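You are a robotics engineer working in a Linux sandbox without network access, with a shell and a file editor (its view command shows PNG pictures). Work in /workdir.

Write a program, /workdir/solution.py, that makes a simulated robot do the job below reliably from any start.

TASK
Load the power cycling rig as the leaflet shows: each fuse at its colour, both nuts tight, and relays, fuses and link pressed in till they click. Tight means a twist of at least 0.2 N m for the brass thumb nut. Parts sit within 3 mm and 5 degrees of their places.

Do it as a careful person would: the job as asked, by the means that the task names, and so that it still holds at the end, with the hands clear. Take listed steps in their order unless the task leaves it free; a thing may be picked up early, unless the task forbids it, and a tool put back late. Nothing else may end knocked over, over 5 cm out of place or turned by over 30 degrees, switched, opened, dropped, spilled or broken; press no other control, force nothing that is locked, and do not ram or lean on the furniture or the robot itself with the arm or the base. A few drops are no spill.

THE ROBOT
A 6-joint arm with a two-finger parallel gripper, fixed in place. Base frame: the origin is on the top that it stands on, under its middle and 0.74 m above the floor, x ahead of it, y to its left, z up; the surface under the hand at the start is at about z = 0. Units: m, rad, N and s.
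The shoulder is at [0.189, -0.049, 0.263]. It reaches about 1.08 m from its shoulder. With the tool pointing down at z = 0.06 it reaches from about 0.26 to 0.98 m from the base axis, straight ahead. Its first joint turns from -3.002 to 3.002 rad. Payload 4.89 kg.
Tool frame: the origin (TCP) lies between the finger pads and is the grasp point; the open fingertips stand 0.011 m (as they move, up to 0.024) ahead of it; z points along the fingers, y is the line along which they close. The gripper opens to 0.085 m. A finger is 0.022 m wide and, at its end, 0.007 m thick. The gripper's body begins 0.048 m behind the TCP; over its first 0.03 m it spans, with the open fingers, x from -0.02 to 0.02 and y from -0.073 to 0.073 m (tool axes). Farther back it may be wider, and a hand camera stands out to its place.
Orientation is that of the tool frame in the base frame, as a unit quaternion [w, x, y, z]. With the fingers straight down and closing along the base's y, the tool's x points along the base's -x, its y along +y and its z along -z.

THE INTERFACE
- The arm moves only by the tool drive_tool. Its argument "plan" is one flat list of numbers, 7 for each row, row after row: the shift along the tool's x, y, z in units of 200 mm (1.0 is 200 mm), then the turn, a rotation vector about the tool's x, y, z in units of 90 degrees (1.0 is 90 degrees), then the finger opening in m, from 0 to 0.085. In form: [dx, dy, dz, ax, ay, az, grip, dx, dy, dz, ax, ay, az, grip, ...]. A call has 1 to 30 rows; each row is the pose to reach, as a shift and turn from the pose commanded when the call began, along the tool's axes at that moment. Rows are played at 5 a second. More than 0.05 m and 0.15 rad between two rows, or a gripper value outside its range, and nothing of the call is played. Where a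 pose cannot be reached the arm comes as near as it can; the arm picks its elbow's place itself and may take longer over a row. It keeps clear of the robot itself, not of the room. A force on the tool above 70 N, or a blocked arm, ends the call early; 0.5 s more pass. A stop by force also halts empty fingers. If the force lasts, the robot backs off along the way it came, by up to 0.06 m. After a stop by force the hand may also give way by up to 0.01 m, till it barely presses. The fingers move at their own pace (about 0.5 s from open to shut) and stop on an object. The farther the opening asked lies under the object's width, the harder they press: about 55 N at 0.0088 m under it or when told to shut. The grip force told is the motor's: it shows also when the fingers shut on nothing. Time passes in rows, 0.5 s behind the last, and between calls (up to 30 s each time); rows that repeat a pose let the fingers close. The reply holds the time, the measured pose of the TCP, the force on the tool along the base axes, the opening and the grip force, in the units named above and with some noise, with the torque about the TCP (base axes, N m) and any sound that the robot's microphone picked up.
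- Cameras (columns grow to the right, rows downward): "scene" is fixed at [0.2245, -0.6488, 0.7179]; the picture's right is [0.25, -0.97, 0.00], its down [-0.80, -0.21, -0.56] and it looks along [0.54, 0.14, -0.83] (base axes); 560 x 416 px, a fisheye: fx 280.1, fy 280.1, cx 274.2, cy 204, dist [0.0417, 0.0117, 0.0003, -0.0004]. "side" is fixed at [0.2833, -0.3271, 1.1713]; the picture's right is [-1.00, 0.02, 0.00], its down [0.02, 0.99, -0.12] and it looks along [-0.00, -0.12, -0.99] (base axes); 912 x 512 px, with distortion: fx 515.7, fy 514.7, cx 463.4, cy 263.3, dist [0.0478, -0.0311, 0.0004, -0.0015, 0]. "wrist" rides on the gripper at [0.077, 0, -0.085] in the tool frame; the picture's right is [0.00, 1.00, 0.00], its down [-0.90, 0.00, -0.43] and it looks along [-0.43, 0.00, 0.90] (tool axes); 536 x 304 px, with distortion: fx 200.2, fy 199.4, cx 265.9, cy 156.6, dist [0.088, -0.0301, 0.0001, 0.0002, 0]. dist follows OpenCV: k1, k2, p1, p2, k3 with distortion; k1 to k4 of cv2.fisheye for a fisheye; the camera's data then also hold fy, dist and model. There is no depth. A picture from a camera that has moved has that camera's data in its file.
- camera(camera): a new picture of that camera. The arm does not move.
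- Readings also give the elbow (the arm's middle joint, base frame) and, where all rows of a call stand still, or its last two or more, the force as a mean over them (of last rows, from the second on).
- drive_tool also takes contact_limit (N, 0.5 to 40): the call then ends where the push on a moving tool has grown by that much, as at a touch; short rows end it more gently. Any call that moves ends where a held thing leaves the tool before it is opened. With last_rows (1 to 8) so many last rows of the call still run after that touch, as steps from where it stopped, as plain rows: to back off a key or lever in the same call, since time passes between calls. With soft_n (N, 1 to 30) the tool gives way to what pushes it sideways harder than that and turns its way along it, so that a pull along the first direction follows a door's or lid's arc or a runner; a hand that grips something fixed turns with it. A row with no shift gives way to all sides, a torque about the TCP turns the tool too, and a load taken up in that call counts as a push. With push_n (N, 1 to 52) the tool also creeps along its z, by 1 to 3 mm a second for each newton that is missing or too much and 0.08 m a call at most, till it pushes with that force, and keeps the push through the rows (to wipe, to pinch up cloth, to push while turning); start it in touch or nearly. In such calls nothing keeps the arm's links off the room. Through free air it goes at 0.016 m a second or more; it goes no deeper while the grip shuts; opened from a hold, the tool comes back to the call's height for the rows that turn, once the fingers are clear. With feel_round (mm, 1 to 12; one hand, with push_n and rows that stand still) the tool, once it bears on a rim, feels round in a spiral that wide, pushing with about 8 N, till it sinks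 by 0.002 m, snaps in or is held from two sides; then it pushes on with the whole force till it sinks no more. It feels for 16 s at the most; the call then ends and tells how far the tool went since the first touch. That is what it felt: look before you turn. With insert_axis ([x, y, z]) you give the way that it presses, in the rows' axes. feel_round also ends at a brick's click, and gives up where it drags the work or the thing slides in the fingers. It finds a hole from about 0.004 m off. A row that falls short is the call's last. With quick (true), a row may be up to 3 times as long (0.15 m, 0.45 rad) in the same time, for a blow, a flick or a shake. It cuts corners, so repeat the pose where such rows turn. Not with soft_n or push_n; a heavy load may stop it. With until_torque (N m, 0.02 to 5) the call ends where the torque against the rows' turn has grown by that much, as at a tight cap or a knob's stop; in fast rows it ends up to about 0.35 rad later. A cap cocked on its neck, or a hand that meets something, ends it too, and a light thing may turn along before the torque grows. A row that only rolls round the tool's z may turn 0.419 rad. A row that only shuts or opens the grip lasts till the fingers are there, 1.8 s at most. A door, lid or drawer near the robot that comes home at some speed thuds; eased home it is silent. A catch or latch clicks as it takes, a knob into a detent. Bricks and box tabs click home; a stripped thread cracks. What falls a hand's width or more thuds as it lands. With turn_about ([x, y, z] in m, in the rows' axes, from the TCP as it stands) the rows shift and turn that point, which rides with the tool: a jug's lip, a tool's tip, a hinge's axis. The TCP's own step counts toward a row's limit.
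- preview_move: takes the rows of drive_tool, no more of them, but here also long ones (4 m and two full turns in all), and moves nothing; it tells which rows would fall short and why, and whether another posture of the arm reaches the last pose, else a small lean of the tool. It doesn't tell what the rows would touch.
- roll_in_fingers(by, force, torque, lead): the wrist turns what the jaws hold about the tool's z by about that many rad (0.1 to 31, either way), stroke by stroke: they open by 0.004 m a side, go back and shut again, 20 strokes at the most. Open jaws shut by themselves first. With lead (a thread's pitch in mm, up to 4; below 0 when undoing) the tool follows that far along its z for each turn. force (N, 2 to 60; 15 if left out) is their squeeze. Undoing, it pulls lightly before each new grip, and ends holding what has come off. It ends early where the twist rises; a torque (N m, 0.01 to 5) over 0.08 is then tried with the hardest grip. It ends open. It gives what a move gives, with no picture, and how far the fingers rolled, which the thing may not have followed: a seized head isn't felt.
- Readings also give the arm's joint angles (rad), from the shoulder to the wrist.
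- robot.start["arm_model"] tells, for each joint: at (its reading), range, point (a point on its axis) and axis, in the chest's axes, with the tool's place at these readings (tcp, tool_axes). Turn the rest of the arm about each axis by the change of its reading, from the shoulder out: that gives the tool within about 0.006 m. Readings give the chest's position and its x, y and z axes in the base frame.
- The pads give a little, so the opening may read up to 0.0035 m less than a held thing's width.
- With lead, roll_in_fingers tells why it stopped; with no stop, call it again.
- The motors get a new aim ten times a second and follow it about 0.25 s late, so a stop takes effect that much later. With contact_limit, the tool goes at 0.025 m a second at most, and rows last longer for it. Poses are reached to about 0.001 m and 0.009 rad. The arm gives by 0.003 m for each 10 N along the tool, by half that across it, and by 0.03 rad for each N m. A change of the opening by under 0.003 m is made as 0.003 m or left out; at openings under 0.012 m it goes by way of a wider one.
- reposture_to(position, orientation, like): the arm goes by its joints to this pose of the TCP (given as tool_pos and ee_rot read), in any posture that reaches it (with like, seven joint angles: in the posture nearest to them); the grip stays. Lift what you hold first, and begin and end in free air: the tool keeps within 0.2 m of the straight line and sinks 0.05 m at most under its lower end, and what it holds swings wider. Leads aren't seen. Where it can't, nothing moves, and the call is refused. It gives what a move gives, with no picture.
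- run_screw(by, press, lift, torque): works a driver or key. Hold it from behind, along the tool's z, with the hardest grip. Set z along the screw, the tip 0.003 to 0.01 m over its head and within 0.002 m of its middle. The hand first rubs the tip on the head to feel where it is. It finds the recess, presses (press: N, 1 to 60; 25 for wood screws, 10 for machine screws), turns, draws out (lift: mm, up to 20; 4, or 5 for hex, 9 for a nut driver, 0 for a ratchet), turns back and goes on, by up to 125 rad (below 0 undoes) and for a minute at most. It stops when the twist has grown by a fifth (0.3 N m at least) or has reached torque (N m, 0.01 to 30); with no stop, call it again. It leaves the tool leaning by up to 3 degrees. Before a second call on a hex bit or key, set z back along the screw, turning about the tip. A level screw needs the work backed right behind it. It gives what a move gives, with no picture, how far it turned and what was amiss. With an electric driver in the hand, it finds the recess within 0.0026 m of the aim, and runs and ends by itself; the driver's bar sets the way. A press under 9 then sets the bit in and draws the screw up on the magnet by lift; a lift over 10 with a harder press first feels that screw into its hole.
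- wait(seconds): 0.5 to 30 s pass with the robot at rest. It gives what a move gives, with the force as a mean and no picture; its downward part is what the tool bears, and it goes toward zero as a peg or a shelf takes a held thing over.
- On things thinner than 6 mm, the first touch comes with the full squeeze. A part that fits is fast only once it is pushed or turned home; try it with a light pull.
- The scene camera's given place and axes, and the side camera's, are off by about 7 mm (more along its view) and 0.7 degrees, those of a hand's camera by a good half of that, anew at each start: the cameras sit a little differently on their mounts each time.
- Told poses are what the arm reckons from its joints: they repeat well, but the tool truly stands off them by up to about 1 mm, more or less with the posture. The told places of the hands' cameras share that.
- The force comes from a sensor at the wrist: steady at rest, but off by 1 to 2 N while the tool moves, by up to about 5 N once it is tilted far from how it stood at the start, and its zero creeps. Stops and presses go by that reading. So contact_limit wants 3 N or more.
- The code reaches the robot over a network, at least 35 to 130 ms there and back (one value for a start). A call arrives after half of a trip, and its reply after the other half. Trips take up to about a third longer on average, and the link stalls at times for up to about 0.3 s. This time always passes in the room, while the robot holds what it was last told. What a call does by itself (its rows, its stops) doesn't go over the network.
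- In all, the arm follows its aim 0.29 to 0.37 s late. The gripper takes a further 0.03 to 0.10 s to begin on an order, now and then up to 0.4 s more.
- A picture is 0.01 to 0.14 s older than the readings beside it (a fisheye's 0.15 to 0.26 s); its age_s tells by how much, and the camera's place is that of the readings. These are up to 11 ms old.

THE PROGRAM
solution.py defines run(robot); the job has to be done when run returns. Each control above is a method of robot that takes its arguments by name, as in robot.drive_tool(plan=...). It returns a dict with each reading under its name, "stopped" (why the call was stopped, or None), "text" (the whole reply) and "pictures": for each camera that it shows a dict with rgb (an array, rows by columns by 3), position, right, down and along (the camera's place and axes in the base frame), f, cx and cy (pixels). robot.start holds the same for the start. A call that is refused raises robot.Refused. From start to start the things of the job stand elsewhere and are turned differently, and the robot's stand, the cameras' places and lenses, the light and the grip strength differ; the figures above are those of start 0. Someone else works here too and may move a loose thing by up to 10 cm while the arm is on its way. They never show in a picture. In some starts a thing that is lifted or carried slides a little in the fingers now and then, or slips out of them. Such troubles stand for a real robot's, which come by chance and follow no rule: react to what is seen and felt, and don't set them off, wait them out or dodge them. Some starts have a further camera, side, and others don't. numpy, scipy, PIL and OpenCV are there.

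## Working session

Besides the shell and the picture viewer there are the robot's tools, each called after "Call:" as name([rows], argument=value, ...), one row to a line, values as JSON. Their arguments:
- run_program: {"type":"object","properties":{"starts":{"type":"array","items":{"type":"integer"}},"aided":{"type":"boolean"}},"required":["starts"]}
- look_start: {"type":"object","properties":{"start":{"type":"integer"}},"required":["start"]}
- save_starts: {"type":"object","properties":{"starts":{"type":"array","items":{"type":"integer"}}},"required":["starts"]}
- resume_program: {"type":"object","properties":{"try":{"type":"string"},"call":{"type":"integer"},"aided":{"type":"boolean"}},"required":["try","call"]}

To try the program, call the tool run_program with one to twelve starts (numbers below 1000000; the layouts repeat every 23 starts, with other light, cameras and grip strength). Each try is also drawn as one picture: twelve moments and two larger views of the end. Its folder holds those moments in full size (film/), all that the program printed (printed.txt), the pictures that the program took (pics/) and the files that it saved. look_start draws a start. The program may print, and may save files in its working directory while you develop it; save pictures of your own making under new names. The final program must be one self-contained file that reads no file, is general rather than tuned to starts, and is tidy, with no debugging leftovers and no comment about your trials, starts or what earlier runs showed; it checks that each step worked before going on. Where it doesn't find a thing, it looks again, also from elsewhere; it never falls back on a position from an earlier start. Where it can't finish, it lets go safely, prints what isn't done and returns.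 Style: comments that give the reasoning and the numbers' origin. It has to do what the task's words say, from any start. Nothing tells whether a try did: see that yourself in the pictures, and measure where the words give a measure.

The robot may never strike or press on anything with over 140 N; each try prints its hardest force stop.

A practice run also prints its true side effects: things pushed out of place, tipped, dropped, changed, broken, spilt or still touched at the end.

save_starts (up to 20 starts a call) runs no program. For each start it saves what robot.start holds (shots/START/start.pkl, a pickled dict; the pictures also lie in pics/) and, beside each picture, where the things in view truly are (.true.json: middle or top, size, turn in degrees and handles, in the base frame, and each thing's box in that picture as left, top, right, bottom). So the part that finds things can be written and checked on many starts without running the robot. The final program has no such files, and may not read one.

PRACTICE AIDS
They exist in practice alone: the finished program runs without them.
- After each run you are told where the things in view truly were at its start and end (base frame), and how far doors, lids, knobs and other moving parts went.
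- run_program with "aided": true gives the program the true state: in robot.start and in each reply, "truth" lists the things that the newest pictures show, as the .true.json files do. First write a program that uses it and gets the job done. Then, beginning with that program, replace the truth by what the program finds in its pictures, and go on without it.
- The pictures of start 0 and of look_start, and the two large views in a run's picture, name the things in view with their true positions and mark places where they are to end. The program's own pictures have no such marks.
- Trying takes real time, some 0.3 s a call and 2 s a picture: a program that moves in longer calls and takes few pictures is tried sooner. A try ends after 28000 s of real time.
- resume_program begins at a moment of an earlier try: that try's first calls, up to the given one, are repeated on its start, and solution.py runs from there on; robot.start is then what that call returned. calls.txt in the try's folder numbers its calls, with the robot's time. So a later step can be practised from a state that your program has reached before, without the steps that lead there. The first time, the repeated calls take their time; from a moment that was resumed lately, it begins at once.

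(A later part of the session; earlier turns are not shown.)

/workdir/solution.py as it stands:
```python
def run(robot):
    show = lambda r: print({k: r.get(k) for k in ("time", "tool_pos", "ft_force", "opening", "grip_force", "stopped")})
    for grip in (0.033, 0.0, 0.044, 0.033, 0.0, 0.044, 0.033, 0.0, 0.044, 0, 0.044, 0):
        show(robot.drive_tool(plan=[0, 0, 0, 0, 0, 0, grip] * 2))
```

Call:
resume_program(try="028_start130", call=839)

```text
start 130: the program ran to its end; ended at 1412 s after 12 calls; force stops 0; side effects: pc fuse green is still touched; picture: runs/031_start130/film.png
truly, at the start (base frame, m): test module middle [0.193, -0.815, 0.015], turned 139.0 degrees; heat sink middle [0.367, -0.375, 0.019], turned 64.0 degrees; test module middle [0.296, -0.777, 0.015], turned -42.0 degrees; heat sink middle [0.213, -0.665, 0.019], turned 74.0 degrees; test module middle [0.198, -0.715, 0.015], turned 2.0 degrees; heat sink middle [0.365, -0.54, 0.019], turned 27.0 degrees; test module middle [0.402, -0.783, 0.012], turned -71.0 degrees; heat sink middle [0.278, -0.865, 0.019], turned -67.0 degrees; clamp bar middle [0.314, -0.49, 0.021], turned 90.0 degrees; plug-in relay middle [0.22, -0.311, 0.016], turned -39.0 degrees; orange fuse middle [0.377, -0.196, 0.013], turned -97.0 degrees; plug-in relay middle [0.255, -0.262, 0.016], turned -109.0 degrees; yellow fuse middle [0.352, -0.312, 0.026], turned 90.0 degrees; plug-in relay middle [0.253, -0.209, 0.016], turned -177.0 degrees; red fuse middle [0.351, -0.103, 0.008], turned -179.0 degrees; plug-in relay middle [0.226, -0.099, 0.012], turned -85.0 degrees
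truly, at the end (base frame, m): test module middle [0.149, -0.573, 0.043], turned -90.0 degrees; heat sink middle [0.149, -0.574, 0.061], turned -90.0 degrees; test module middle [0.15, -0.517, 0.043], turned 90.0 degrees; heat sink middle [0.149, -0.517, 0.061], turned 90.0 degrees; test module middle [0.15, -0.405, 0.043], turned 90.0 degrees; heat sink middle [0.149, -0.461, 0.061], turned 89.0 degrees; test module middle [0.15, -0.461, 0.043], turned -91.0 degrees; heat sink middle [0.15, -0.406, 0.06], turned -90.0 degrees; clamp bar middle [0.149, -0.488, 0.077], turned 90.0 degrees; plug-in relay middle [0.201, -0.573, 0.05], turned -91.0 degrees; orange fuse middle [0.245, -0.574, 0.05], turned -91.0 degrees; plug-in relay middle [0.202, -0.405, 0.05], turned -90.0 degrees; yellow fuse middle [0.245, -0.518, 0.05], turned 90.0 degrees; plug-in relay middle [0.202, -0.461, 0.05], turned -91.0 degrees; red fuse middle [0.246, -0.462, 0.05], turned -90.0 degrees; plug-in relay middle [0.201, -0.517, 0.05], turned -91.0 degrees
{'time': 1396.0, 'tool_pos': [0.3757, -0.2705, 0.0341], 'ft_force': [-0.3, -0.1, -0.3], 'opening': 0.0326, 'grip_force': 0.0, 'stopped': None}
{'time': 1397.3, 'tool_pos': [0.3757, -0.2705, 0.0342], 'ft_force': [-0.4, -0.3, 0.4], 'opening': 0.032, 'grip_force': 64.3, 'stopped': None}
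{'time': 1398.7, 'tool_pos': [0.3757, -0.2704, 0.0342], 'ft_force': [-0.1, -0.3, -0.1], 'opening': 0.0445, 'grip_force': 0.0, 'stopped': None}
{'time': 1400.0, 'tool_pos': [0.3757, -0.2704, 0.0341], 'ft_force': [-0.5, -0.2, 0.0], 'opening': 0.0323, 'grip_force': 0.0, 'stopped': None}
{'time': 1401.5, 'tool_pos': [0.3757, -0.2703, 0.0343], 'ft_force': [-0.3, 0.3, 0.9], 'opening': 0.032, 'grip_force': 64.5, 'stopped': None}
{'time': 1402.9, 'tool_pos': [0.3757, -0.2703, 0.0343], 'ft_force': [-0.3, -0.2, -0.2], 'opening': 0.0445, 'grip_force': 0.1, 'stopped': None}
{'time': 1404.4, 'tool_pos': [0.3753, -0.2711, 0.034], 'ft_force': [-0.1, 0.5, -0.5], 'opening': 0.0333, 'grip_force': 0.1, 'stopped': None}
{'time': 1405.8, 'tool_pos': [0.3753, -0.2711, 0.0341], 'ft_force': [-0.2, 0.6, 0.1], 'opening': 0.032, 'grip_force': 64.9, 'stopped': None}
{'time': 1407.1, 'tool_pos': [0.3753, -0.2711, 0.0341], 'ft_force': [0.0, 0.0, -0.5], 'opening': 0.0445, 'grip_force': 0.2, 'stopped': None}
{'time': 1408.4, 'tool_pos': [0.3753, -0.271, 0.0343], 'ft_force': [-0.4, -0.5, -0.4], 'opening': 0.032, 'grip_force': 64.3, 'stopped': None}
{'time': 1409.8, 'tool_pos': [0.3753, -0.271, 0.0342], 'ft_force': [-0.6, -1.1, -1.3], 'opening': 0.0445, 'grip_force': 0.1, 'stopped': None}
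{'time': 1411.8, 'tool_pos': [0.3752, -0.2709, 0.0343], 'ft_force': [-0.8, -0.6, 1.9], 'opening': 0.032, 'grip_force': 64.1, 'stopped': None}
```

```bash
cd /workdir; cp good_028.py solution.py; sed -n 104,128p src/15_parts.py; cat t60.py; grep -n "FIRM\|set_grip(0)\|arm.grip == 0" src/*.py
```

```text
KIT = [MODULE] * 4 + [SINK] * 4 + [BAR] + [NUT] * 2 + [RELAY] * 4 + list(FUSES.values()) + [LINK]


class Part:
    def __init__(self, kind, frame, merit=1.0):
        self.kind, self.frame, self.merit = kind, frame, merit

    @property
    def group(self):
        return self.frame, self.kind.boxes

    def overlaps(self, groups):
        return Solids(groups).clearance(self.frame[None], self.kind.boxes, 0)[0] < -4 * MM


# Where a part goes in the rig's frame, how far it sinks from the rim to its seat, the push (N) that seats it,
# and how far the hand may lean there. Plugs mostly lie flat, so the hand leans both to take and to fit them.
Place = collections.namedtuple("Place", "name kind frame depth push steepest")
CLICKING = 56  # N; push fits take up to 45, and friction adds to that


def leaflet_steps(colours):
    """The leaflet's steps in their order, each a list of places; `colours` are those of the channels' dots."""
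    def place(name, kind, position, depth, push, steepest, yaw=90):
        return Place(name, kind, pose(np.array(position) * MM, yawed(yaw * DEG)), depth * MM, push, steepest * DEG)
from dev import *
# how many ways of the hand suit each place, for each layout's rig
def job(s):
    class A: pass
    b=Bench(A()); b.mat=b.rig=rig_of(s); out='%2d %s'%(s,b.rig[:2,3].round(2))
    for step in leaflet_steps(['orange','yellow','red','green']):
        out+=' |'
        for pl in step:
            S=b.solids(); ways=set(); best=-9
            for k,goal in enumerate(b.rig@pl.frame@pl.kind.twins):
                there=goal@WAYS
                g=grasps_for(pl.kind,(lean_of(there)<pl.steepest)&(np.abs(there[:,2,1])<0.1)&(there[:,2,0]>-0.12))
                g=rated(g[g['worth']>FIRM],goal,S); ways|={(k,w) for w in g['way']}
            out+=' %d'%len(ways); b.fitted.append(Part(pl.kind,pl.frame))
    return out
if __name__=='__main__':
    import multiprocessing as mp
    seen={}
    for s in range(23): seen.setdefault(tuple(rig_of(s)[:2,3].round(2)),s)
    with mp.Pool(2) as p: print('\n'.join(p.map(job,[seen[k] for k in sorted(seen)],1)))
src/65_grasp.py:105:FIRM = 2  # a grasp worth less than this carries a part, but wouldn't bear the push that fits it
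src/65_grasp.py:118:        grasps = rated(rated(grasps[in_sight & (grasps["worth"] > FIRM)], goal, solids), start, solids, TAKING)
src/80_job.py:106:        arm.set_grip(0)
src/80_job.py:310:        if not self.held and arm.grip == 0:
```

```bash
cd /workdir && cmp solution.py good_028.py && echo same && wc -l solution.py && diff -r src src_028 && echo src-same && ls
```

```text
same
1933 solution.py
src-same
__pycache__
ba0.py
build.py
cal0.pkl
cal13.pkl
cal15.pkl
cal23.pkl
cal24.pkl
cal25.pkl
cal26.pkl
cal27.pkl
cal28.pkl
cal29.pkl
cal30.pkl
cal31.pkl
cal32.pkl
cal33.pkl
cal34.pkl
cal35.pkl
cal37.pkl
cal5.pkl
calls.py
cand_028.py
dev.py
devrun.py
e0.npy
e0t.npy
e1.py
e2.py
e3.py
e4.py
e5.py
e6.py
ed.py
exp.py
fake.py
final.py
geo.py
good_024.py
good_028.py
grip0.py
kin0.py
lib0.py
main.py
mon.sh
mon.txt
mont.py
o1.txt
o2.txt
only.json
orth.py
paints.pkl
pics
rec.py
rect.py
runs
shots
show.sh
solution.py
src
src_022
src_023
src_024
src_028
src_v1
start0
t1.py
t10.py
t11.py
t12.py
t13.py
t14.py
t15.py
t16.py
t17.py
t18.py
t19.py
t2.py
t20.py
t21.py
t22.py
t23.py
t24.py
t25.py
t26.py
t27.py
t28.py
t29.py
t3.py
t30.py
t31.py
t32.py
t33.py
t34.py
t35.py
t36.py
t37.py
t4.py
t40.py
t41.py
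t42.py
t43.py
t44.py
t45.py
t46.py
t47.py
t48.py
t49.py
t5.py
t50.py
t51.py
t52.py
t53.py
t54.py
t55.py
t56.py
t57.py
t58.py
t59.py
t6.py
t60.py
t61.py
t62.py
t63.py
t64.py
t65.py
t66.py
t67.py
t68.py
t69.py
t7.py
t70.py
t71.py
t8.py
t9.py
v
wrapper.py
```

```bash
cd /workdir && cat src/80_job.py
```

```text
# ---------------------------------------------------------------- the job

MOST_SETBACKS, MOST_MOVES = 14, 90  # the 20 parts take some 35 moves and checks if all goes well
NUT_PITCH, NUT_TRAVEL = 1.0 * MM, 5.9 * MM  # from where the thread begins down to the bar
NUT_TWIST = 0.3  # N m; half as much again as "tight" asks for
# Each try at a place: where the part is aimed (mm), and the trust that it is still held as it was taken.
# The lead-ins catch it from about 1.5 mm off.
TRIES = (((0, 0), 1), ((0, 0), 0.35), ((1, 1), 1), ((-1, -1), 1), ((1, -1), 0.6), ((-1, 1), 0.6))
OVERTRAVEL = 0.012  # how far beyond a part's seat the hand may have to be told to go, since the arm gives


def sits(frame, place):
    """Whether a part at this pose in the rig's frame is in its place. A nut may be anywhere on its thread.

    Height and tilt tell that: a part that has sunk to its seat is held to half a millimetre on all sides."""
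    off, upright = frame[:3, 3] - place.frame[:3, 3], (frame @ place.kind.twins)[:, 2, 2].max()
    lowest = -4 * MM - NUT_TRAVEL * (place.kind is NUT)
    return np.hypot(*off[:2]) < 4 * MM and lowest < off[2] < 2.2 * MM and upright > np.cos(6 * DEG)


class Job:
    def __init__(self, robot):
        self.arm = Arm(robot)
        self.bench = Bench(self.arm)
        self.steps = []
        self.held = None  # the part in the fingers, in the tool's frame
        self.filled = {}  # the part in each place, by the place's name
        self.checked = set()  # the places in which their part has been seen since
        self.tight = False
        self.moves_aside = 0  # since a part last went in, or a setback

    # ---- choosing

    def shaken(self, worth):
        """After setbacks the choice is partly left to chance, so that the same mistake isn't made again."""
        return worth + self.bench.random.normal(0, min(self.bench.setbacks, 4))

    def moves_for(self, part, place):
        """The moves that bring a part nearer to its place, best first: straight there, or by way of the mat.

        Without a place it is only to be got out of the way."""
        bench, solids = self.bench, self.bench.solids(without=part)

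        def helpful(move):
            return not place or any(then.grasp["worth"] > 9 for then in
                                    fitting_moves(Part(part.kind, move.goal), place, bench.rig, solids))
        if place:
            direct = fitting_moves(part, place, bench.rig, solids)
            yield from sorted(direct, key=lambda move: -self.shaken(move.grasp["worth"]))[:6]
        kind, ways = part.kind, taking_ways(part, solids, bench.random)
        spots = list(itertools.islice(bench.free_spots(part.frame[:3, 3], solids), 3))
        while some_ways := list(itertools.islice(ways, 3)):
            others = []
            for (start, grasps), spot in itertools.product(some_ways, spots):
                moves = putting_moves(kind, kind.rests, start, grasps, spot, solids)
                yield from itertools.islice(filter(helpful, moves), 2)
                # What lies upside down needs two quarter turns.
                yield from [move for move in moves if move.goal[2, 2] > part.frame[2, 2] + 0.7][:1]
                # What leans may have to be set down leaning, to settle by itself.
                others += moves[:1] or putting_moves(kind, [start[:3, :3]], start, grasps, spot, solids)[:1]
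            yield from others  # in the open it can be taken in more ways

    def easiest(self, places):
        """The loose part that is best to take for one of the places. One that lies on the rig goes first."""
        def ease(part):
            place = next(place for place in places if place.kind is part.kind)
            moves = fitting_moves(part, place, self.bench.rig, self.bench.solids(without=part))
            on_rig = Solids([(self.bench.rig, BOARD)]).distance(part.frame[:3, 3] * [1, 1, 0] + UP * 0.02) < 0
            return self.shaken(moves[0].grasp["worth"] if moves else 0) + 50 * on_rig
        parts = []
        for kind, count in collections.Counter(place.kind for place in places).items():
            # If more are known than there are, those that fitted worst are ghosts.
            known = [part for part in self.bench.loose if part.kind is kind]
            parts += sorted(known, key=lambda part: -part.merit)[:count]
        if not parts:
            raise Trouble(f"no part was found for {places[0].name}")
        return max(parts, key=ease)

    # ---- handling

    def take(self, part, move, views):
        """Takes a part up. False if the arm has no way there or on to where the move ends."""
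        arm, bench, grasp = self.arm, self.bench, move.grasp
        tool, seat, others = move.start @ grasp["tool"], move.goal @ grasp["tool"], bench.solids(without=part)
        held = Part(part.kind, inverse(grasp["tool"]))
        onward = (shifted(tool, UP * HOVER), shifted(seat, UP * HOVER), grasp["width"], others, held.group)
        arm.grip = grasp["width"] + 2 * grasp["play"]
        if not (next(routes(*onward), None) and arm.travel(backed_off(tool), bench.solids(), then=[tool])
                and arm.way(*onward, then=[shifted(seat, -UP * OVERTRAVEL)])):
            return False
        # A last picture tells whether it has been moved meanwhile, and sharpens its place.
        view, near = bench.painted(arm.look()), others.near(part.frame[:3, 3], 0.2)
        barely = (0.3 * MM,) * 3 + (DEG,) * 3
        still = fitted_part(part.kind, part.frame, [view], near, spread=barely, reaches=(1.5, 1.5))
        note("pregrasp", part.merit, still.merit)
        if still.merit < 0.45:
            raise Trouble(f"the {part.kind.name} isn't where it was")
        frame = fit_edges(part.kind, part.frame, views + [view] * 2, near, reaches=(2, 1.5, 1.5))[0]
        tool = frame @ inverse(part.frame) @ tool
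        arm.slide(backed_off(tool, 0.022))
        arm.slide(tool, contact_limit=6)
        if arm.stopped and arm.tool[2, 3] > tool[2, 3] + 1.5 * MM:
            raise Trouble(f"the fingers met something beside the {part.kind.name}")
        held.frame = inverse(arm.tool) @ tool @ held.frame
        held.frame[1, 3] = inverse(grasp["tool"])[1, 3]  # the closing pads bring it to the middle
        arm.set_grip(0)
        note("grip", grasp["width"], arm.opening, arm.force)
        # The pads give by up to 3.5 mm; a part taken askew is wider than it is square.
        if not -4 * MM < arm.opening - grasp["width"] < max(1.5 * MM, 2 * grasp["play"] - 10 * MM):
            raise Trouble(f"the fingers didn't close on the {part.kind.name}")
        self.held = held
        bench.loose.remove(part)
        arm.slide(shifted(arm.tool, UP * HOVER))
        return True

    def carry_over(self, goal, height):
        """Brings the held part to a height above a goal. False if the arm has no way."""
        seat = goal @ inverse(self.held.frame)
        return self.arm.travel(shifted(seat, UP * height), self.bench.solids(), self.held.group,
                               then=[shifted(seat, -UP * OVERTRAVEL)])

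    def let_go(self, play):
        """Opens the fingers and draws back. Returns the part, in the base frame."""
        arm = self.arm
        part, self.held = Part(self.held.kind, arm.tool @ self.held.frame), None
        arm.set_grip(min(arm.opening + 2 * play + 1.5 * MM, FULL_OPENING))
        arm.slide(backed_off(arm.tool))
        return part

    def put_down(self, goal):
        """Sets the held part on the mat, by touch, since it may have slid in the fingers. False if there's no way."""
        if not self.carry_over(goal, 0.03):
            return False
        self.arm.slide(shifted(self.arm.tool, -UP * 0.038), contact_limit=4)
        self.bench.loose.append(self.let_go(5 * MM))
        return True

    def put_aside(self):
        """Sets the held part down on any free spot; at need it may topple, or the fingertips may touch first."""
        arm, kind, solids = self.arm, self.held.kind, self.bench.solids()
        spots = list(self.bench.free_spots(arm.tool[:3, 3], solids))
        for rests, deeper, spot in itertools.product((kind.rests, LYING), (0, 0.004, 0.008), spots):
            held = shifted(self.held.frame, UP * deeper)
            grasps = np.array([(inverse(held), arm.opening, 0, 0, 0)], GRASP)
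            for move in putting_moves(kind, rests, None, grasps, spot, solids)[:4]:
                if self.put_down(move.goal @ inverse(held) @ self.held.frame):
                    return
        raise Trouble(f"the {kind.name} can't be put down")

    def sight_rig(self, held=()):
        """A view from over the rig, which updates its pose. Where fingers and glare hide too much, it steps back."""
        arm, bench = self.arm, self.bench
        view, here = arm.look(), arm.tool
        back = tool_facing(apply(bench.rig, VIAS.mean(0)), here[:3, :3], 0.21)
        if not bench.follow(view) and arm.travel(back, bench.solids(), held):
            if not (bench.follow(arm.look()) and arm.travel(here, bench.solids(), held)):
                raise Trouble("the rig isn't where it was")
        return view

    def insert(self, place, goal):
        """Lowers the held part into its place, pushes it home and lets go."""
        arm, bench, in_rig, taken = self.arm, self.bench, inverse(self.bench.rig) @ goal, self.held
        if not self.carry_over(goal, place.depth + 0.025):
            raise Trouble(f"the arm has no way to carry the {taken.kind.name}")
        for aim, trust in TRIES:
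            # One picture shows both the part in the fingers and the board, so the camera's errors cancel.
            view = self.sight_rig(self.held.group)
            self.held = held_part(taken, view, trust)
            note("hover", self.held.merit, (self.held.frame - taken.frame)[:3, 3] / MM,
                 rotvec_of(self.held.frame[:3, :3] @ taken.frame[:3, :3].T) / DEG, keep=(taken, self.held, in_rig, view))
            seat = bench.rig @ shifted(in_rig, np.r_[aim, 0] * MM) @ inverse(self.held.frame)
            if hand_clearance(seat[None], arm.opening, bench.solids(), MM)[0] < -2.5 * MM:
                raise Trouble(f"the {taken.kind.name} has slid too far in the fingers")
            arm.slide(shifted(seat, UP * (place.depth + 0.008)))
            short = arm.bear_down(shifted(seat, -UP * 0.008), place.push) - seat[2, 3]
            note("pressed", short / MM, arm.heard)
            # On a rim it stays 5 mm short or more. It may seem to go deeper, having slid in the fingers.
            if arm.clicked or place.push < CLICKING and -6 * MM < short < 3 * MM:
                self.let_go(LETTING_GO)
                self.fill(place)
                return
            arm.slide(shifted(seat, UP * (place.depth + 0.025)))
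            if short < 1.5 * MM:
                break  # it has given way in the fingers, and has to be taken anew
        raise Trouble(f"{place.name} doesn't go in")

    def fill(self, place):
        self.filled[place.name] = Part(place.kind, place.frame)
        self.bench.setbacks = self.moves_aside = 0
        self.bench.fitted.append(self.filled[place.name])

    def run_nut(self, place, height):
        """Turns a nut down until it is tight or has sunk to a height. Returns whether it is tight."""
        arm, bench, nut = self.arm, self.bench, self.filled[place.name]
        arm.grip = NUT.size[0] + 0.010
        # The fingertips stay 4 mm above the nut's underside, clear of the bar.
        middle = nut.frame[:3, 3] + UP * (fingertip(arm.grip) - NUT.size[2] / 2 + 4 * MM)
        tools = [pose(middle, facing_down(yaw)) for yaw in np.arange(4) * 90 * DEG]
        for tool in sorted(tools, key=lambda tool: abs(joints(bench.rig @ tool)[0][5])):
            if arm.travel(shifted(bench.rig @ tool, UP * 0.03), bench.solids(), then=[bench.rig @ tool]):
                break
        else:
            raise Trouble(f"the arm has no way to {place.name}")
        self.sight_rig()
        tool, seated, tight = bench.rig @ tool, place.frame[2, 3] - NUT_TRAVEL, False
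        arm.slide(shifted(tool, UP * 0.02))
        arm.slide(tool, contact_limit=6)
        while not tight and nut.frame[2, 3] > height + 0.05 * MM:
            rolled, tight = arm.roll(min(12, 2 * np.pi * (nut.frame[2, 3] - height) / NUT_PITCH))
            sunk = UP * NUT_PITCH * max(rolled, 0.1) / (2 * np.pi)
            tool = shifted(tool, -sunk * (nut.frame[2, 3] > seated))
            nut.frame = shifted(nut.frame, -sunk)
            note("rolled", rolled, tight, nut.frame[2, 3] / MM, (arm.tool - tool)[:3, 3] / MM, arm.stopped, arm.heard)
            arm.slide(pose(tool[:3, 3], turn(swing(arm.tool[:3, 2], -UP)) @ arm.tool[:3, :3]))
        arm.slide(shifted(arm.tool, UP * HOVER))
        return tight

    def tighten(self, first, second):
        """One nut alone would lever the bar's other end up, so the first waits just above the bar for the second."""
        seated = first.frame[2, 3] - NUT_TRAVEL
        self.checked -= {first.name, second.name}
        self.run_nut(first, seated + 0.8 * MM)
        for place in (second, first, second):
            if not self.run_nut(place, seated - 3 * MM):
                raise Trouble(f"{place.name} turns without getting tight")
        self.tight = True

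    # ---- the steps

    def move(self, part, place, views):
        """Makes the best move that the arm can for a part. False if there's none."""
        move = next((move for move in self.moves_for(part, place) if self.take(part, move, views)), None)
        if move is None:
            return False
        note("move", move.place and move.place.name, move.grasp["worth"], lean_of(move.start @ move.grasp["tool"]) / DEG,
             lean_of(move.goal @ move.grasp["tool"]) / DEG)
        if move.place:
            self.insert(place, move.goal)
            return True
        if not self.put_down(move.goal):
            self.put_aside()
        self.moves_aside += 1
        if self.moves_aside > 4:
            raise Trouble(f"moving the {part.kind.name} about doesn't help")
        return True

    def advance(self, places):
        """One move towards filling one of the places."""
        bench = self.bench
        part, views = bench.look_closely(self.easiest(places))
        note("close", part.kind.name, part.merit, apply(inverse(bench.rig), part.frame[:3, 3]) / MM,
             angle_between(part.frame[:3, 2], UP) / DEG, keep=(part, views))
        places = [place for place in places if place.kind is part.kind]
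        for place in places:
            if sits(inverse(bench.rig) @ part.frame, place):
                bench.loose.remove(part)
                self.fill(place)
                self.confirm(place, part)
                return
        if self.move(part, places[0], views):
            return
        # It is hemmed in, so a neighbour has to go first.
        gaps = {other: Solids([other.group]).distance(part.frame[:3, 3]) for other in bench.loose if other is not part}
        for other in sorted(gaps, key=gaps.get)[:3]:
            if gaps[other] < 0.06 and other in bench.loose:
                other, views = bench.look_closely(other)
                if self.move(other, None, views):
                    return
        raise Trouble(f"the hand can't take the {part.kind.name}")

    def confirm(self, place, seen):
        """Notes that a part was seen in its place, and for a nut how far down its thread."""
        self.checked.add(place.name)
        if place.kind is NUT:
            rise = (seen.frame - self.bench.rig @ place.frame)[2, 3]
            self.filled[place.name].frame = shifted(place.frame, UP * rise)
            if self.tight and rise > 2 * MM - NUT_TRAVEL:
                self.tight = False
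                raise Trouble(f"{place.name} isn't down on the bar")

    def inspect(self, places):
        """Looks at the parts in some places from three sides. One that isn't seen there counts as loose again."""
        bench = self.bench
        for _ in range(2):
            corners = np.concatenate([apply(place.frame, place.kind.corners) for place in places])
            views = bench.views_round(apply(bench.rig, corners))
            any(bench.follow(view) for view in views)
            for place in places:
                part, frame = self.filled[place.name], bench.rig @ place.frame
                rises = (1, -1.5, -4, -6) if place.kind is NUT else (0, 3, 6)  # mm; along the thread, or up to the rim
                guesses = [shifted(frame, UP * rise * MM) for rise in rises] + [frame @ pose(rotation=UPSIDE_DOWN)]
                seen = best_fit(part.kind, guesses, views, bench.solids(without=part))
                note("inspect", place.name, seen.merit, (seen.frame - frame)[:3, 3] / MM,
                     angle_between(seen.frame[:3, 2], UP) / DEG, keep=(seen, views))
                if seen.merit > 0.45 and sits(inverse(bench.rig) @ seen.frame, place):
                    self.confirm(place, seen)
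            places = [place for place in places if place.name not in self.checked]
            if not places:
                return
        for place in places:
            bench.fitted.remove(self.filled.pop(place.name))
            self.tight &= place.kind is not NUT
        raise Trouble(f"{places[0].name} isn't in its place")

    def free_hand(self):
        """Gets the hand empty and clear."""
        arm = self.arm
        if arm.empty:
            self.held = None
        if not self.held and arm.grip == 0:
            arm.set_grip(min(arm.opening + 0.008, FULL_OPENING))
        if arm.tool[2, 3] < 0.125:
            arm.slide(raised(arm.tool, min(0.13 - arm.tool[2, 3], 0.07)))
        if self.held:
            self.put_aside()

    def go_on(self):
        """Does the next thing that the leaflet asks for. False if there's nothing left."""
        for places in self.steps:
            empty = [place for place in places if place.name not in self.filled]
            unseen = [place for place in places if place.name in self.filled and place.name not in self.checked]
            if unseen and (self.bench.setbacks or not empty):
                self.inspect(unseen)
            elif empty:
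                self.advance(empty)
            elif places[0].kind is NUT and not self.tight:
                self.tighten(*places)
            else:
                continue
            return True
        return False

    def work(self):
        """Works through the steps. After any setback it empties the hand and looks at everything afresh."""
        setbacks, fresh = 0, False
        for _ in range(MOST_MOVES):
            try:
                if not fresh:
                    self.free_hand()
                    self.bench.look_round()
                    self.steps, fresh = leaflet_steps(self.bench.colours), True
                if not self.go_on():
                    return
            except (Trouble, self.arm.robot.Refused) as trouble:
                print(f"Setback: {trouble}.")
                note("TROUBLE", str(trouble), self.arm.stopped)
                setbacks, self.moves_aside, fresh = setbacks + 1, 0, False
                self.bench.setbacks += 1
                if setbacks > MOST_SETBACKS:
                    return
                # Until the bar holds them, the heat sinks are easily knocked off.
                if all(part.kind is not BAR for part in self.bench.fitted):
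                    self.checked -= {name for name, part in self.filled.items() if part.kind is SINK}

    def finish(self):
        """Leaves the hand empty and clear. If no free spot can be reached, a held part is set down where it is."""
        for last_resort in (False, False, True):
            try:
                if last_resort and self.held:
                    self.arm.slide(shifted(self.arm.tool, -UP * self.arm.tool[2, 3]), contact_limit=4)
                    self.let_go(LETTING_GO)
                self.free_hand()
                if self.bench.mat is not None:
                    self.arm.travel(pose([*OVERVIEWS[0], OVERVIEW_HEIGHT], facing_down(np.pi)), self.bench.solids())
                return
            except (Trouble, self.arm.robot.Refused) as trouble:
                print(f"Setback: {trouble}.")

    def left_undone(self):
        undone = [place.name for places in self.steps for place in places if place.name not in self.checked]
        return undone + ["tightening the nuts"] * (not self.tight) if self.steps else ["everything"]


def run(robot):
    job = Job(robot)
    job.work()
    job.finish()
    undone = job.left_undone()
    print("Not done: " + ", ".join(undone) + "." if undone else "The rig is loaded.")
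```

```bash
cd /workdir && cat src/15_parts.py && cat src/65_grasp.py
```

```text
# ---------------------------------------------------------------- the loose parts

def sphere_points(count):
    """Evenly spread directions."""
    k = np.arange(count) + 0.5
    z, angle = 1 - 2 * k / count, k * np.pi * (3 - np.sqrt(5))
    return np.column_stack([np.sqrt(1 - z * z) * np.cos(angle), np.sqrt(1 - z * z) * np.sin(angle), z])


SIGHTS = sphere_points(600)
# The ways to lie on a face. Every part is the same turned half round, so four of the six are enough.
LYING = UPRIGHT, FLAT, ON_END, UPSIDE_DOWN = [turn(np.array(rotvec) * 90 * DEG)
                                              for rotvec in ((0, 0, 0), (1, 0, 0), (0, 1, 0), (2, 0, 0))]
HOLE_RADIUS = 3.6 * MM
ROUNDING = 0.3 * MM  # edges are rounded, so they show this far inside the boxes


class Kind:
    """A part's shape and paints. In its frame x is its width, y its thickness, and z points up once it is fitted."""

    spins = np.array([pose()])  # frames that give other grasps on the same shape

    def __init__(self, name, pieces, rests, pitch=3 * MM, details=None, holes=()):
        """`pieces` are (box, paint) pairs, the main paint first; `rests` are the ways it may be put down.

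        `details` are finer boxes for its edges, and `holes` the places (mm) along x where a stud goes through."""
        self.name, self.boxes, self.rests = name, [box for box, _ in pieces], rests
        # The turns that leave it as it was: half round, and upside down too if it is all of a piece.
        flips = [UPRIGHT, UPSIDE_DOWN] if len(pieces) == 1 else [UPRIGHT]
        self.twins = np.array([pose(rotation=yawed(yaw) @ flip) for yaw in (0, np.pi) for flip in flips])
        self.paints = list(dict.fromkeys(paint for _, paint in pieces))
        self.corners = np.concatenate([corners_of(box) for box in self.boxes])
        self.size = np.ptp(self.corners, axis=0)
        self.middle = max(self.boxes, key=lambda box: np.prod(box[1] - box[0])).mean(0)  # of its body
        edges, self.core = self.outline(details or self.boxes)
        self.edges = np.array(edges + [edge for x in holes for side in (-1, 1) for edge in
                                       ring_edges(np.array([x * MM, 0, side * self.size[2] / 2]), HOLE_RADIUS, side)])
        # The points on the outside, with the area that each shows towards each of the SIGHTS.
        faces, solid = self.faces(pieces, pitch)
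        faces = faces[solid.distance(faces[:, :3] + faces[:, 3:6] * 0.1 * MM) > 0]
        self.points, self.paint = faces[:, :3], faces[:, 7].astype(int)
        self.wide_paints = [paint for k, paint in enumerate(self.paints)
                            if faces[self.paint == k, 6].sum() > 0.22 * faces[:, 6].sum()]
        self.shown = np.array([faces[:, 6] * np.maximum(faces[:, 3:6] @ sight, 0) * ~solid.hide(self.points, sight)
                               for sight in SIGHTS], np.float32)

    def outline(self, boxes):
        """Rows along its edges, and the solid that hides some of them."""
        seen = [box + [[ROUNDING], [-ROUNDING]] for box in boxes]
        return [edge for box in seen for edge in box_edges(box, 2 * MM)], Solids([(pose(), seen)])

    def faces(self, pieces, pitch):
        """Rows over its faces, each with its paint, and the solid that hides some of them."""
        rows = [(*face, self.paints.index(paint)) for box, paint in pieces for face in box_faces(box, pitch)]
        return np.array(rows), Solids([(pose(), self.boxes)])

    @functools.lru_cache(None)
    def contacts(self, axis, side):
        """Points, one to the square millimetre, that a flat pad meets at the low (0) or high (1) end of an axis."""
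        end = (side - 0.5) * self.size[axis]
        return np.array([point for box in self.boxes if abs(box[side][axis] - end) < 0.1 * MM for point in
                         itertools.product(*[[0] if k == axis else spread_over(*box[:, k], MM) for k in range(3)])])


class Disc(Kind):
    """A round part with a hole and a boss under it; its boxes enclose the two."""

    spins = np.array([pose(rotation=yawed(yaw * DEG)) for yaw in (0, 30, 60)])

    def outline(self, boxes):
        (low, high), (boss, _) = [box + [[ROUNDING], [-ROUNDING]] for box in boxes]
        rims = [(high[2], high[0], 1), (low[2], high[0], -1), (boss[2], -boss[0], -1)]
        spoke = [np.array([low, high]) * [0.96, 0.26, 1]]  # six of them fill the disc
        return ([edge for height, radius, up in rims for edge in ring_edges(UP * height, radius, up)],
                Solids([(pose(rotation=yawed(yaw * DEG)), spoke) for yaw in range(0, 180, 30)]))

    def faces(self, pieces, pitch):
        rows = [(*face, 0) for (low, high), _ in pieces for face in disc_faces(high[0], low[2], high[2], pitch)]
        return np.array(rows), self.core

    def contacts(self, axis, side):
        points = super().contacts(axis, side)
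        return points if axis == 2 else points[np.abs(points[:, 1 - axis]) < 3 * MM]


def fuse_kind(colour):
    return Kind(colour + " fuse", [(block((29, 9, 21), (0, 0, 5.5)), colour)]
                + [(block((8, 1.4, 11), (x, 0, -10.5)), "white") for x in (-8, 8)], [FLAT])


MODULE = Kind("module", [(block((39, 25, 1), (0, 0, 6.5)), "orange"), (block((40, 26, 13), (0, 0, -0.5)), "black")],
              [UPRIGHT, FLAT, ON_END], 4 * MM)
SINK = Kind("heat sink", [(block((40, 26, 21), (0, 0, 0.5)), "blue"), (block((40, 26, 1), (0, 0, -10.5)), "pink")],
            [UPRIGHT, FLAT, ON_END], 4 * MM, [block((40.8, 26.6, 5), (0, 0, -8.5))]
            + [block((2.8, 26.6, 17.3), (x, 0, 2.65)) for x in np.linspace(-19, 19, 9)])
BAR = Kind("clamp bar", [(block((274, 18, 10)), "white")], [UPRIGHT], 6 * MM, holes=(-STUD_Y, STUD_Y))
NUT = Disc("nut", [(block((26, 26, 11), (0, 0, 1.5)), "yellow"), (block((11, 11, 3), (0, 0, -5.5)), "yellow")],
           [UPRIGHT, FLAT], holes=(0,))
RELAY = Kind("relay", [(block((23, 16, 25), (0, 0, 3.5)), "white"), (block((14, 8, 7), (0, 0, -12.5)), "black")],
             [FLAT, ON_END])
LINK = Kind("link", [(block((34, 16, 22), (0, 0, 3.5)), "purple"), (block((26, 8.5, 7), (0, 0, -11)), "black")],
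            [FLAT, ON_END])
FUSES = {colour: fuse_kind(colour) for colour in ("orange", "yellow", "red", "green")}
KIT = [MODULE] * 4 + [SINK] * 4 + [BAR] + [NUT] * 2 + [RELAY] * 4 + list(FUSES.values()) + [LINK]


class Part:
    def __init__(self, kind, frame, merit=1.0):
        self.kind, self.frame, self.merit = kind, frame, merit

    @property
    def group(self):
        return self.frame, self.kind.boxes

    def overlaps(self, groups):
        return Solids(groups).clearance(self.frame[None], self.kind.boxes, 0)[0] < -4 * MM


# Where a part goes in the rig's frame, how far it sinks from the rim to its seat, the push (N) that seats it,
# and how far the hand may lean there. Plugs mostly lie flat, so the hand leans both to take and to fit them.
Place = collections.namedtuple("Place", "name kind frame depth push steepest")
CLICKING = 56  # N; push fits take up to 45, and friction adds to that


def leaflet_steps(colours):
    """The leaflet's steps in their order, each a list of places; `colours` are those of the channels' dots."""
    def place(name, kind, position, depth, push, steepest, yaw=90):
        return Place(name, kind, pose(np.array(position) * MM, yawed(yaw * DEG)), depth * MM, push, steepest * DEG)

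    channels = [(f"channel {k + 1}'s ", y, FUSES[colours[k]]) for k, y in enumerate(CHANNELS)]
    return [[place(name + "module", MODULE, (POCKET_X, y, 42.6), 19, 12, 16) for name, y, _ in channels],
            [place(name + "heat sink", SINK, (POCKET_X, y, 60.6), 5, 12, 16) for name, y, _ in channels],
            [place("the clamp bar", BAR, (POCKET_X, 0, 76.6), 21, 15, 26)],
            [place(f"nut {k + 1}", NUT, (POCKET_X, y, 94.5), 5, 10, 1) for k, y in enumerate((-STUD_Y, STUD_Y))],
            [place(name + "relay", RELAY, (RELAY_X, y, 49.6), 6, CLICKING, 66) for name, y, _ in channels],
            [place(name + fuse.name, fuse, (FUSE_X, y, 49.6), 10, CLICKING, 66) for name, y, fuse in channels],
            [place("the link", LINK, (30, 126, 48.1), 6, CLICKING, 66, yaw=0)]]
# ---------------------------------------------------------------- choosing a grasp

# A way to hold a part: the tool's pose in the part's frame, the width held, how good that is (about 0 to 15),
# which of the WAYS it is, and the gap between each open finger and the part.
GRASP = np.dtype([("tool", float, (4, 4)), ("width", float), ("worth", float), ("way", int), ("play", float)])
# The hand's turns in a part's frame: closing along each axis, either way round, and coming from every 5 degrees.
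WAYS = np.array([pose(rotation=np.roll(turn([0, angle, 0]) @ np.diag([sign, sign, 1]), axis - 1, 0))
                 for axis in range(3) for sign in (1, -1) for angle in np.arange(0, 360, 5) * DEG])
HOVER = 0.045  # the hand comes in from this far
TIGHT, ROOMY = 0.7 * MM, 3 * MM  # the least gap to anything else, about the arm's accuracy, and one that is ample
TAKING, LETTING_GO = (6 * MM, 4 * MM, 2.2 * MM), 2.5 * MM  # the gaps that the open fingers may have


def pad_cover(points, across, along):
    """Middle, spread and area of the points (x, z) that a pad covers, with its end's middle at each place of a grid."""
    # The pad's outer millimetre doesn't count, since the hand may be that far off.
    beside = np.abs(points[:, 0] - across[:, None]) < PAD_HALF_WIDTH - MM
    behind = np.abs(points[:, 1] - along[:, None] + PAD_LENGTH / 2) < PAD_LENGTH / 2 - MM
    count, *sums = (((beside * weights) @ behind.T).ravel() for weights in (1.0, *points.T, np.sum(points ** 2, 1)))
    x, z, squares = np.array(sums) / np.maximum(count, 1)
    return np.column_stack([x, z]), np.sqrt(np.maximum(squares - x * x - z * z, 0)), count


@functools.lru_cache(500)
def grasps_of(kind, way):
    """The places where the pads hold a kind of part firmly, with the hand turned one of the WAYS."""
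    rotation, axis = WAYS[way][:3, :3], np.abs(WAYS[way][:3, 1]).argmax()
    if kind.size[axis] > FULL_OPENING:
        return np.zeros(0, GRASP)
    plane = rotation[:, [0, 2]]
    body = kind.middle @ plane
    reach = min(kind.size.max() // 0.004 * 2, 40)
    across, along = body[0] + np.arange(-reach, reach + 1, 2) * MM, body[1] + np.arange(-12, 25) * MM
    places = np.array(list(itertools.product(across, along)))
    middles, spreads, counts = zip(*[pad_cover(kind.contacts(axis, side) @ plane, across, along) for side in (0, 1)])
    # A wide patch bears most twist. It should lie in the pad's middle and the part's, and face its fellow.
    worth = (np.minimum(*spreads) / MM + 0.25 * np.sqrt(np.maximum(*counts)) - 2 * (axis == 2)
             - 0.10 * np.linalg.norm(middles[0] - places + [0, 8 * MM], axis=1) / MM
             - 0.12 * np.linalg.norm(middles[0] - body, axis=1) / MM
             - 0.50 * np.linalg.norm(middles[0] - middles[1], axis=1) / MM)
    firm = (worth > -1) & (np.minimum(*counts) > 3)
    grasps = np.zeros(firm.sum(), GRASP)
    grasps["tool"], grasps["width"], grasps["worth"], grasps["way"] = WAYS[way], kind.size[axis], worth[firm], way
    grasps["tool"][:, :3, 3] = (places[firm] - [0, fingertip(kind.size[axis])]) @ plane.T
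    return grasps


def grasps_for(kind, wanted):
    return np.concatenate([np.zeros(0, GRASP)] + [grasps_of(kind, way) for way in np.flatnonzero(wanted)])


def lean_of(tools):
    return angle_between(tools[..., :3, 2], -UP)


def backed_off(tools, distance=HOVER):
    """The hand drawn back from a part: upwards, as far as that slides the pads along its faces."""
    out, closing = tools.copy(), tools[..., :3, 1]
    out[..., :3, 3] += distance * unit(UP - closing * closing[..., 2:])
    return out


def pad_room(grasps, frame, solids):
    """The gap between the solids and the pads of each grasp, shut on a part at `frame`."""
    room = np.zeros(len(grasps))
    for width in np.unique(grasps["width"]):
        these = grasps["width"] == width
        room[these] = solids.clearance(frame @ grasps["tool"][these], hand_boxes(width)[:2], ROOMY)
    return room


def rated(grasps, frame, solids, plays=()):
    """The grasps that the hand can take on a part at `frame`, with the room there added to their worth.

    With `plays` the best of those is chosen for each; without, the fingers are only to let go."""
    near, around = solids.near(frame[:3, 3], 0.15), solids.near(frame[:3, 3], 0.4)
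    shut, tools = pad_room(grasps, frame, near), frame @ grasps["tool"]
    reach = np.minimum(joint_room(tools), joint_room(backed_off(tools)))
    kept = [grasps[:0]]
    for width in np.unique(grasps["width"]):
        these = (grasps["width"] == width) & (shut > TIGHT) & (reach > 0.03)
        some = grasps[these]
        # Play between the open fingers and the part is of use only as far as there is room outside them too.
        rooms = np.array([np.minimum(near.clearance(tools[these], hand_boxes(width + 2 * play), ROOMY), 0.6 * play)
                          for play in plays or [LETTING_GO]])
        room = np.min([rooms.max(0), shut[these], back_clearance(tools[these], around, 3 * ROOMY) / 3], 0)
        if plays:
            some["play"] = np.take(plays, rooms.argmax(0))
        # Near a joint's end, or leaning far, the arm is less sure to go where it is told.
        some["worth"] += (3 * np.sqrt(np.maximum(room, 0) / MM) + 8 * np.minimum(reach[these], 0.3)
                          - (lean_of(tools[these]) / (40 * DEG)) ** 2)
        kept.append(some[room > TIGHT])
    return np.concatenate(kept)


def best_per_way(grasps, count=1):
    """The best few grasps for each turn of the hand."""
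    grasps = grasps[np.lexsort([-grasps["worth"], grasps["way"]])]
    return grasps[np.arange(len(grasps)) - np.searchsorted(grasps["way"], grasps["way"]) < count]


# A part is taken at `start` and let go at `goal`; `place` is None if that is only a spot on the mat.
Move = collections.namedtuple("Move", "start grasp goal place")
STEEPEST_TAKE = 55 * DEG
FIRM = 2  # a grasp worth less than this carries a part, but wouldn't bear the push that fits it


def fitting_moves(part, place, rig, solids):
    """The moves that take a part straight to its place, best first."""
    kind, moves = part.kind, []
    for start, goal in itertools.product(part.frame @ kind.spins, rig @ place.frame @ kind.twins):
        there = goal @ WAYS
        # The fingers close level and the camera isn't underneath, so that it sees the part over its place.
        grasps = grasps_for(kind, (lean_of(start @ WAYS) < STEEPEST_TAKE) & (lean_of(there) < place.steepest)
                            & (np.abs(there[:, 2, 1]) < 0.1) & (there[:, 2, 0] > -0.12))
        in_tool = np.einsum("nji,ncj->nci", grasps["tool"][:, :3, :3], kind.corners - grasps["tool"][:, None, :3, 3])
        in_sight = np.max((in_tool - CAMERA[:3, 3]) @ [1, 0, -np.tan(SIGHT_AHEAD)], 1, initial=-1) < 0
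        grasps = rated(rated(grasps[in_sight & (grasps["worth"] > FIRM)], goal, solids), start, solids, TAKING)
        moves += [Move(start, grasp, goal, place) for grasp in best_per_way(grasps)]
    return sorted(moves, key=lambda move: -move.grasp["worth"])


def taking_ways(part, solids, random):
    """Start poses with the better grasps there: square to the part's faces first, then ever more askew.

    A hand that comes askew opens wider and takes the part by its corners; that does for moving it aside."""
    for skew in np.linspace(0, 30, 16) * DEG:
        start = nudged(part.frame, np.r_[0, 0, 0, skew * unit(random.normal(size=3))])
        plays = [play + 0.45 * np.sin(skew) * np.median(part.kind.size) for play in TAKING]
        grasps = rated(grasps_for(part.kind, lean_of(start @ WAYS) < STEEPEST_TAKE), start, solids, plays)
        if len(grasps):
            yield start, grasps


def putting_moves(kind, rests, start, grasps, spot, solids):
    """For each way that a part is to rest at a spot on the mat, the best move that puts it there; best first."""
    moves, ground = [], Solids([(pose(spot), GROUND[:1])])
    for lying in [rest @ twin[:3, :3] for rest in rests for twin in kind.twins]:
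        level = resting(kind, spot, lying)
        some = grasps[lean_of(level @ grasps["tool"]) < 60 * DEG]
        some = best_per_way(some[pad_room(some, level, ground) > 1.5 * MM], 2)
        for yaw in np.arange(0, 360, 30) * DEG:
            goal = resting(kind, spot, yawed(yaw) @ lying)
            fit = rated(some, goal, solids)
            if len(fit) and solids.clearance(shifted(goal, UP * 0.006)[None], kind.boxes, 0.006)[0] > 0.005:
                fit["worth"] -= (goal[2, 3] - spot[2]) / (4 * MM)  # what stands tall may topple as the fingers open
                moves.append(Move(start, fit[fit["worth"].argmax()], goal, None))
    return sorted(moves, key=lambda move: -move.grasp["worth"])
```

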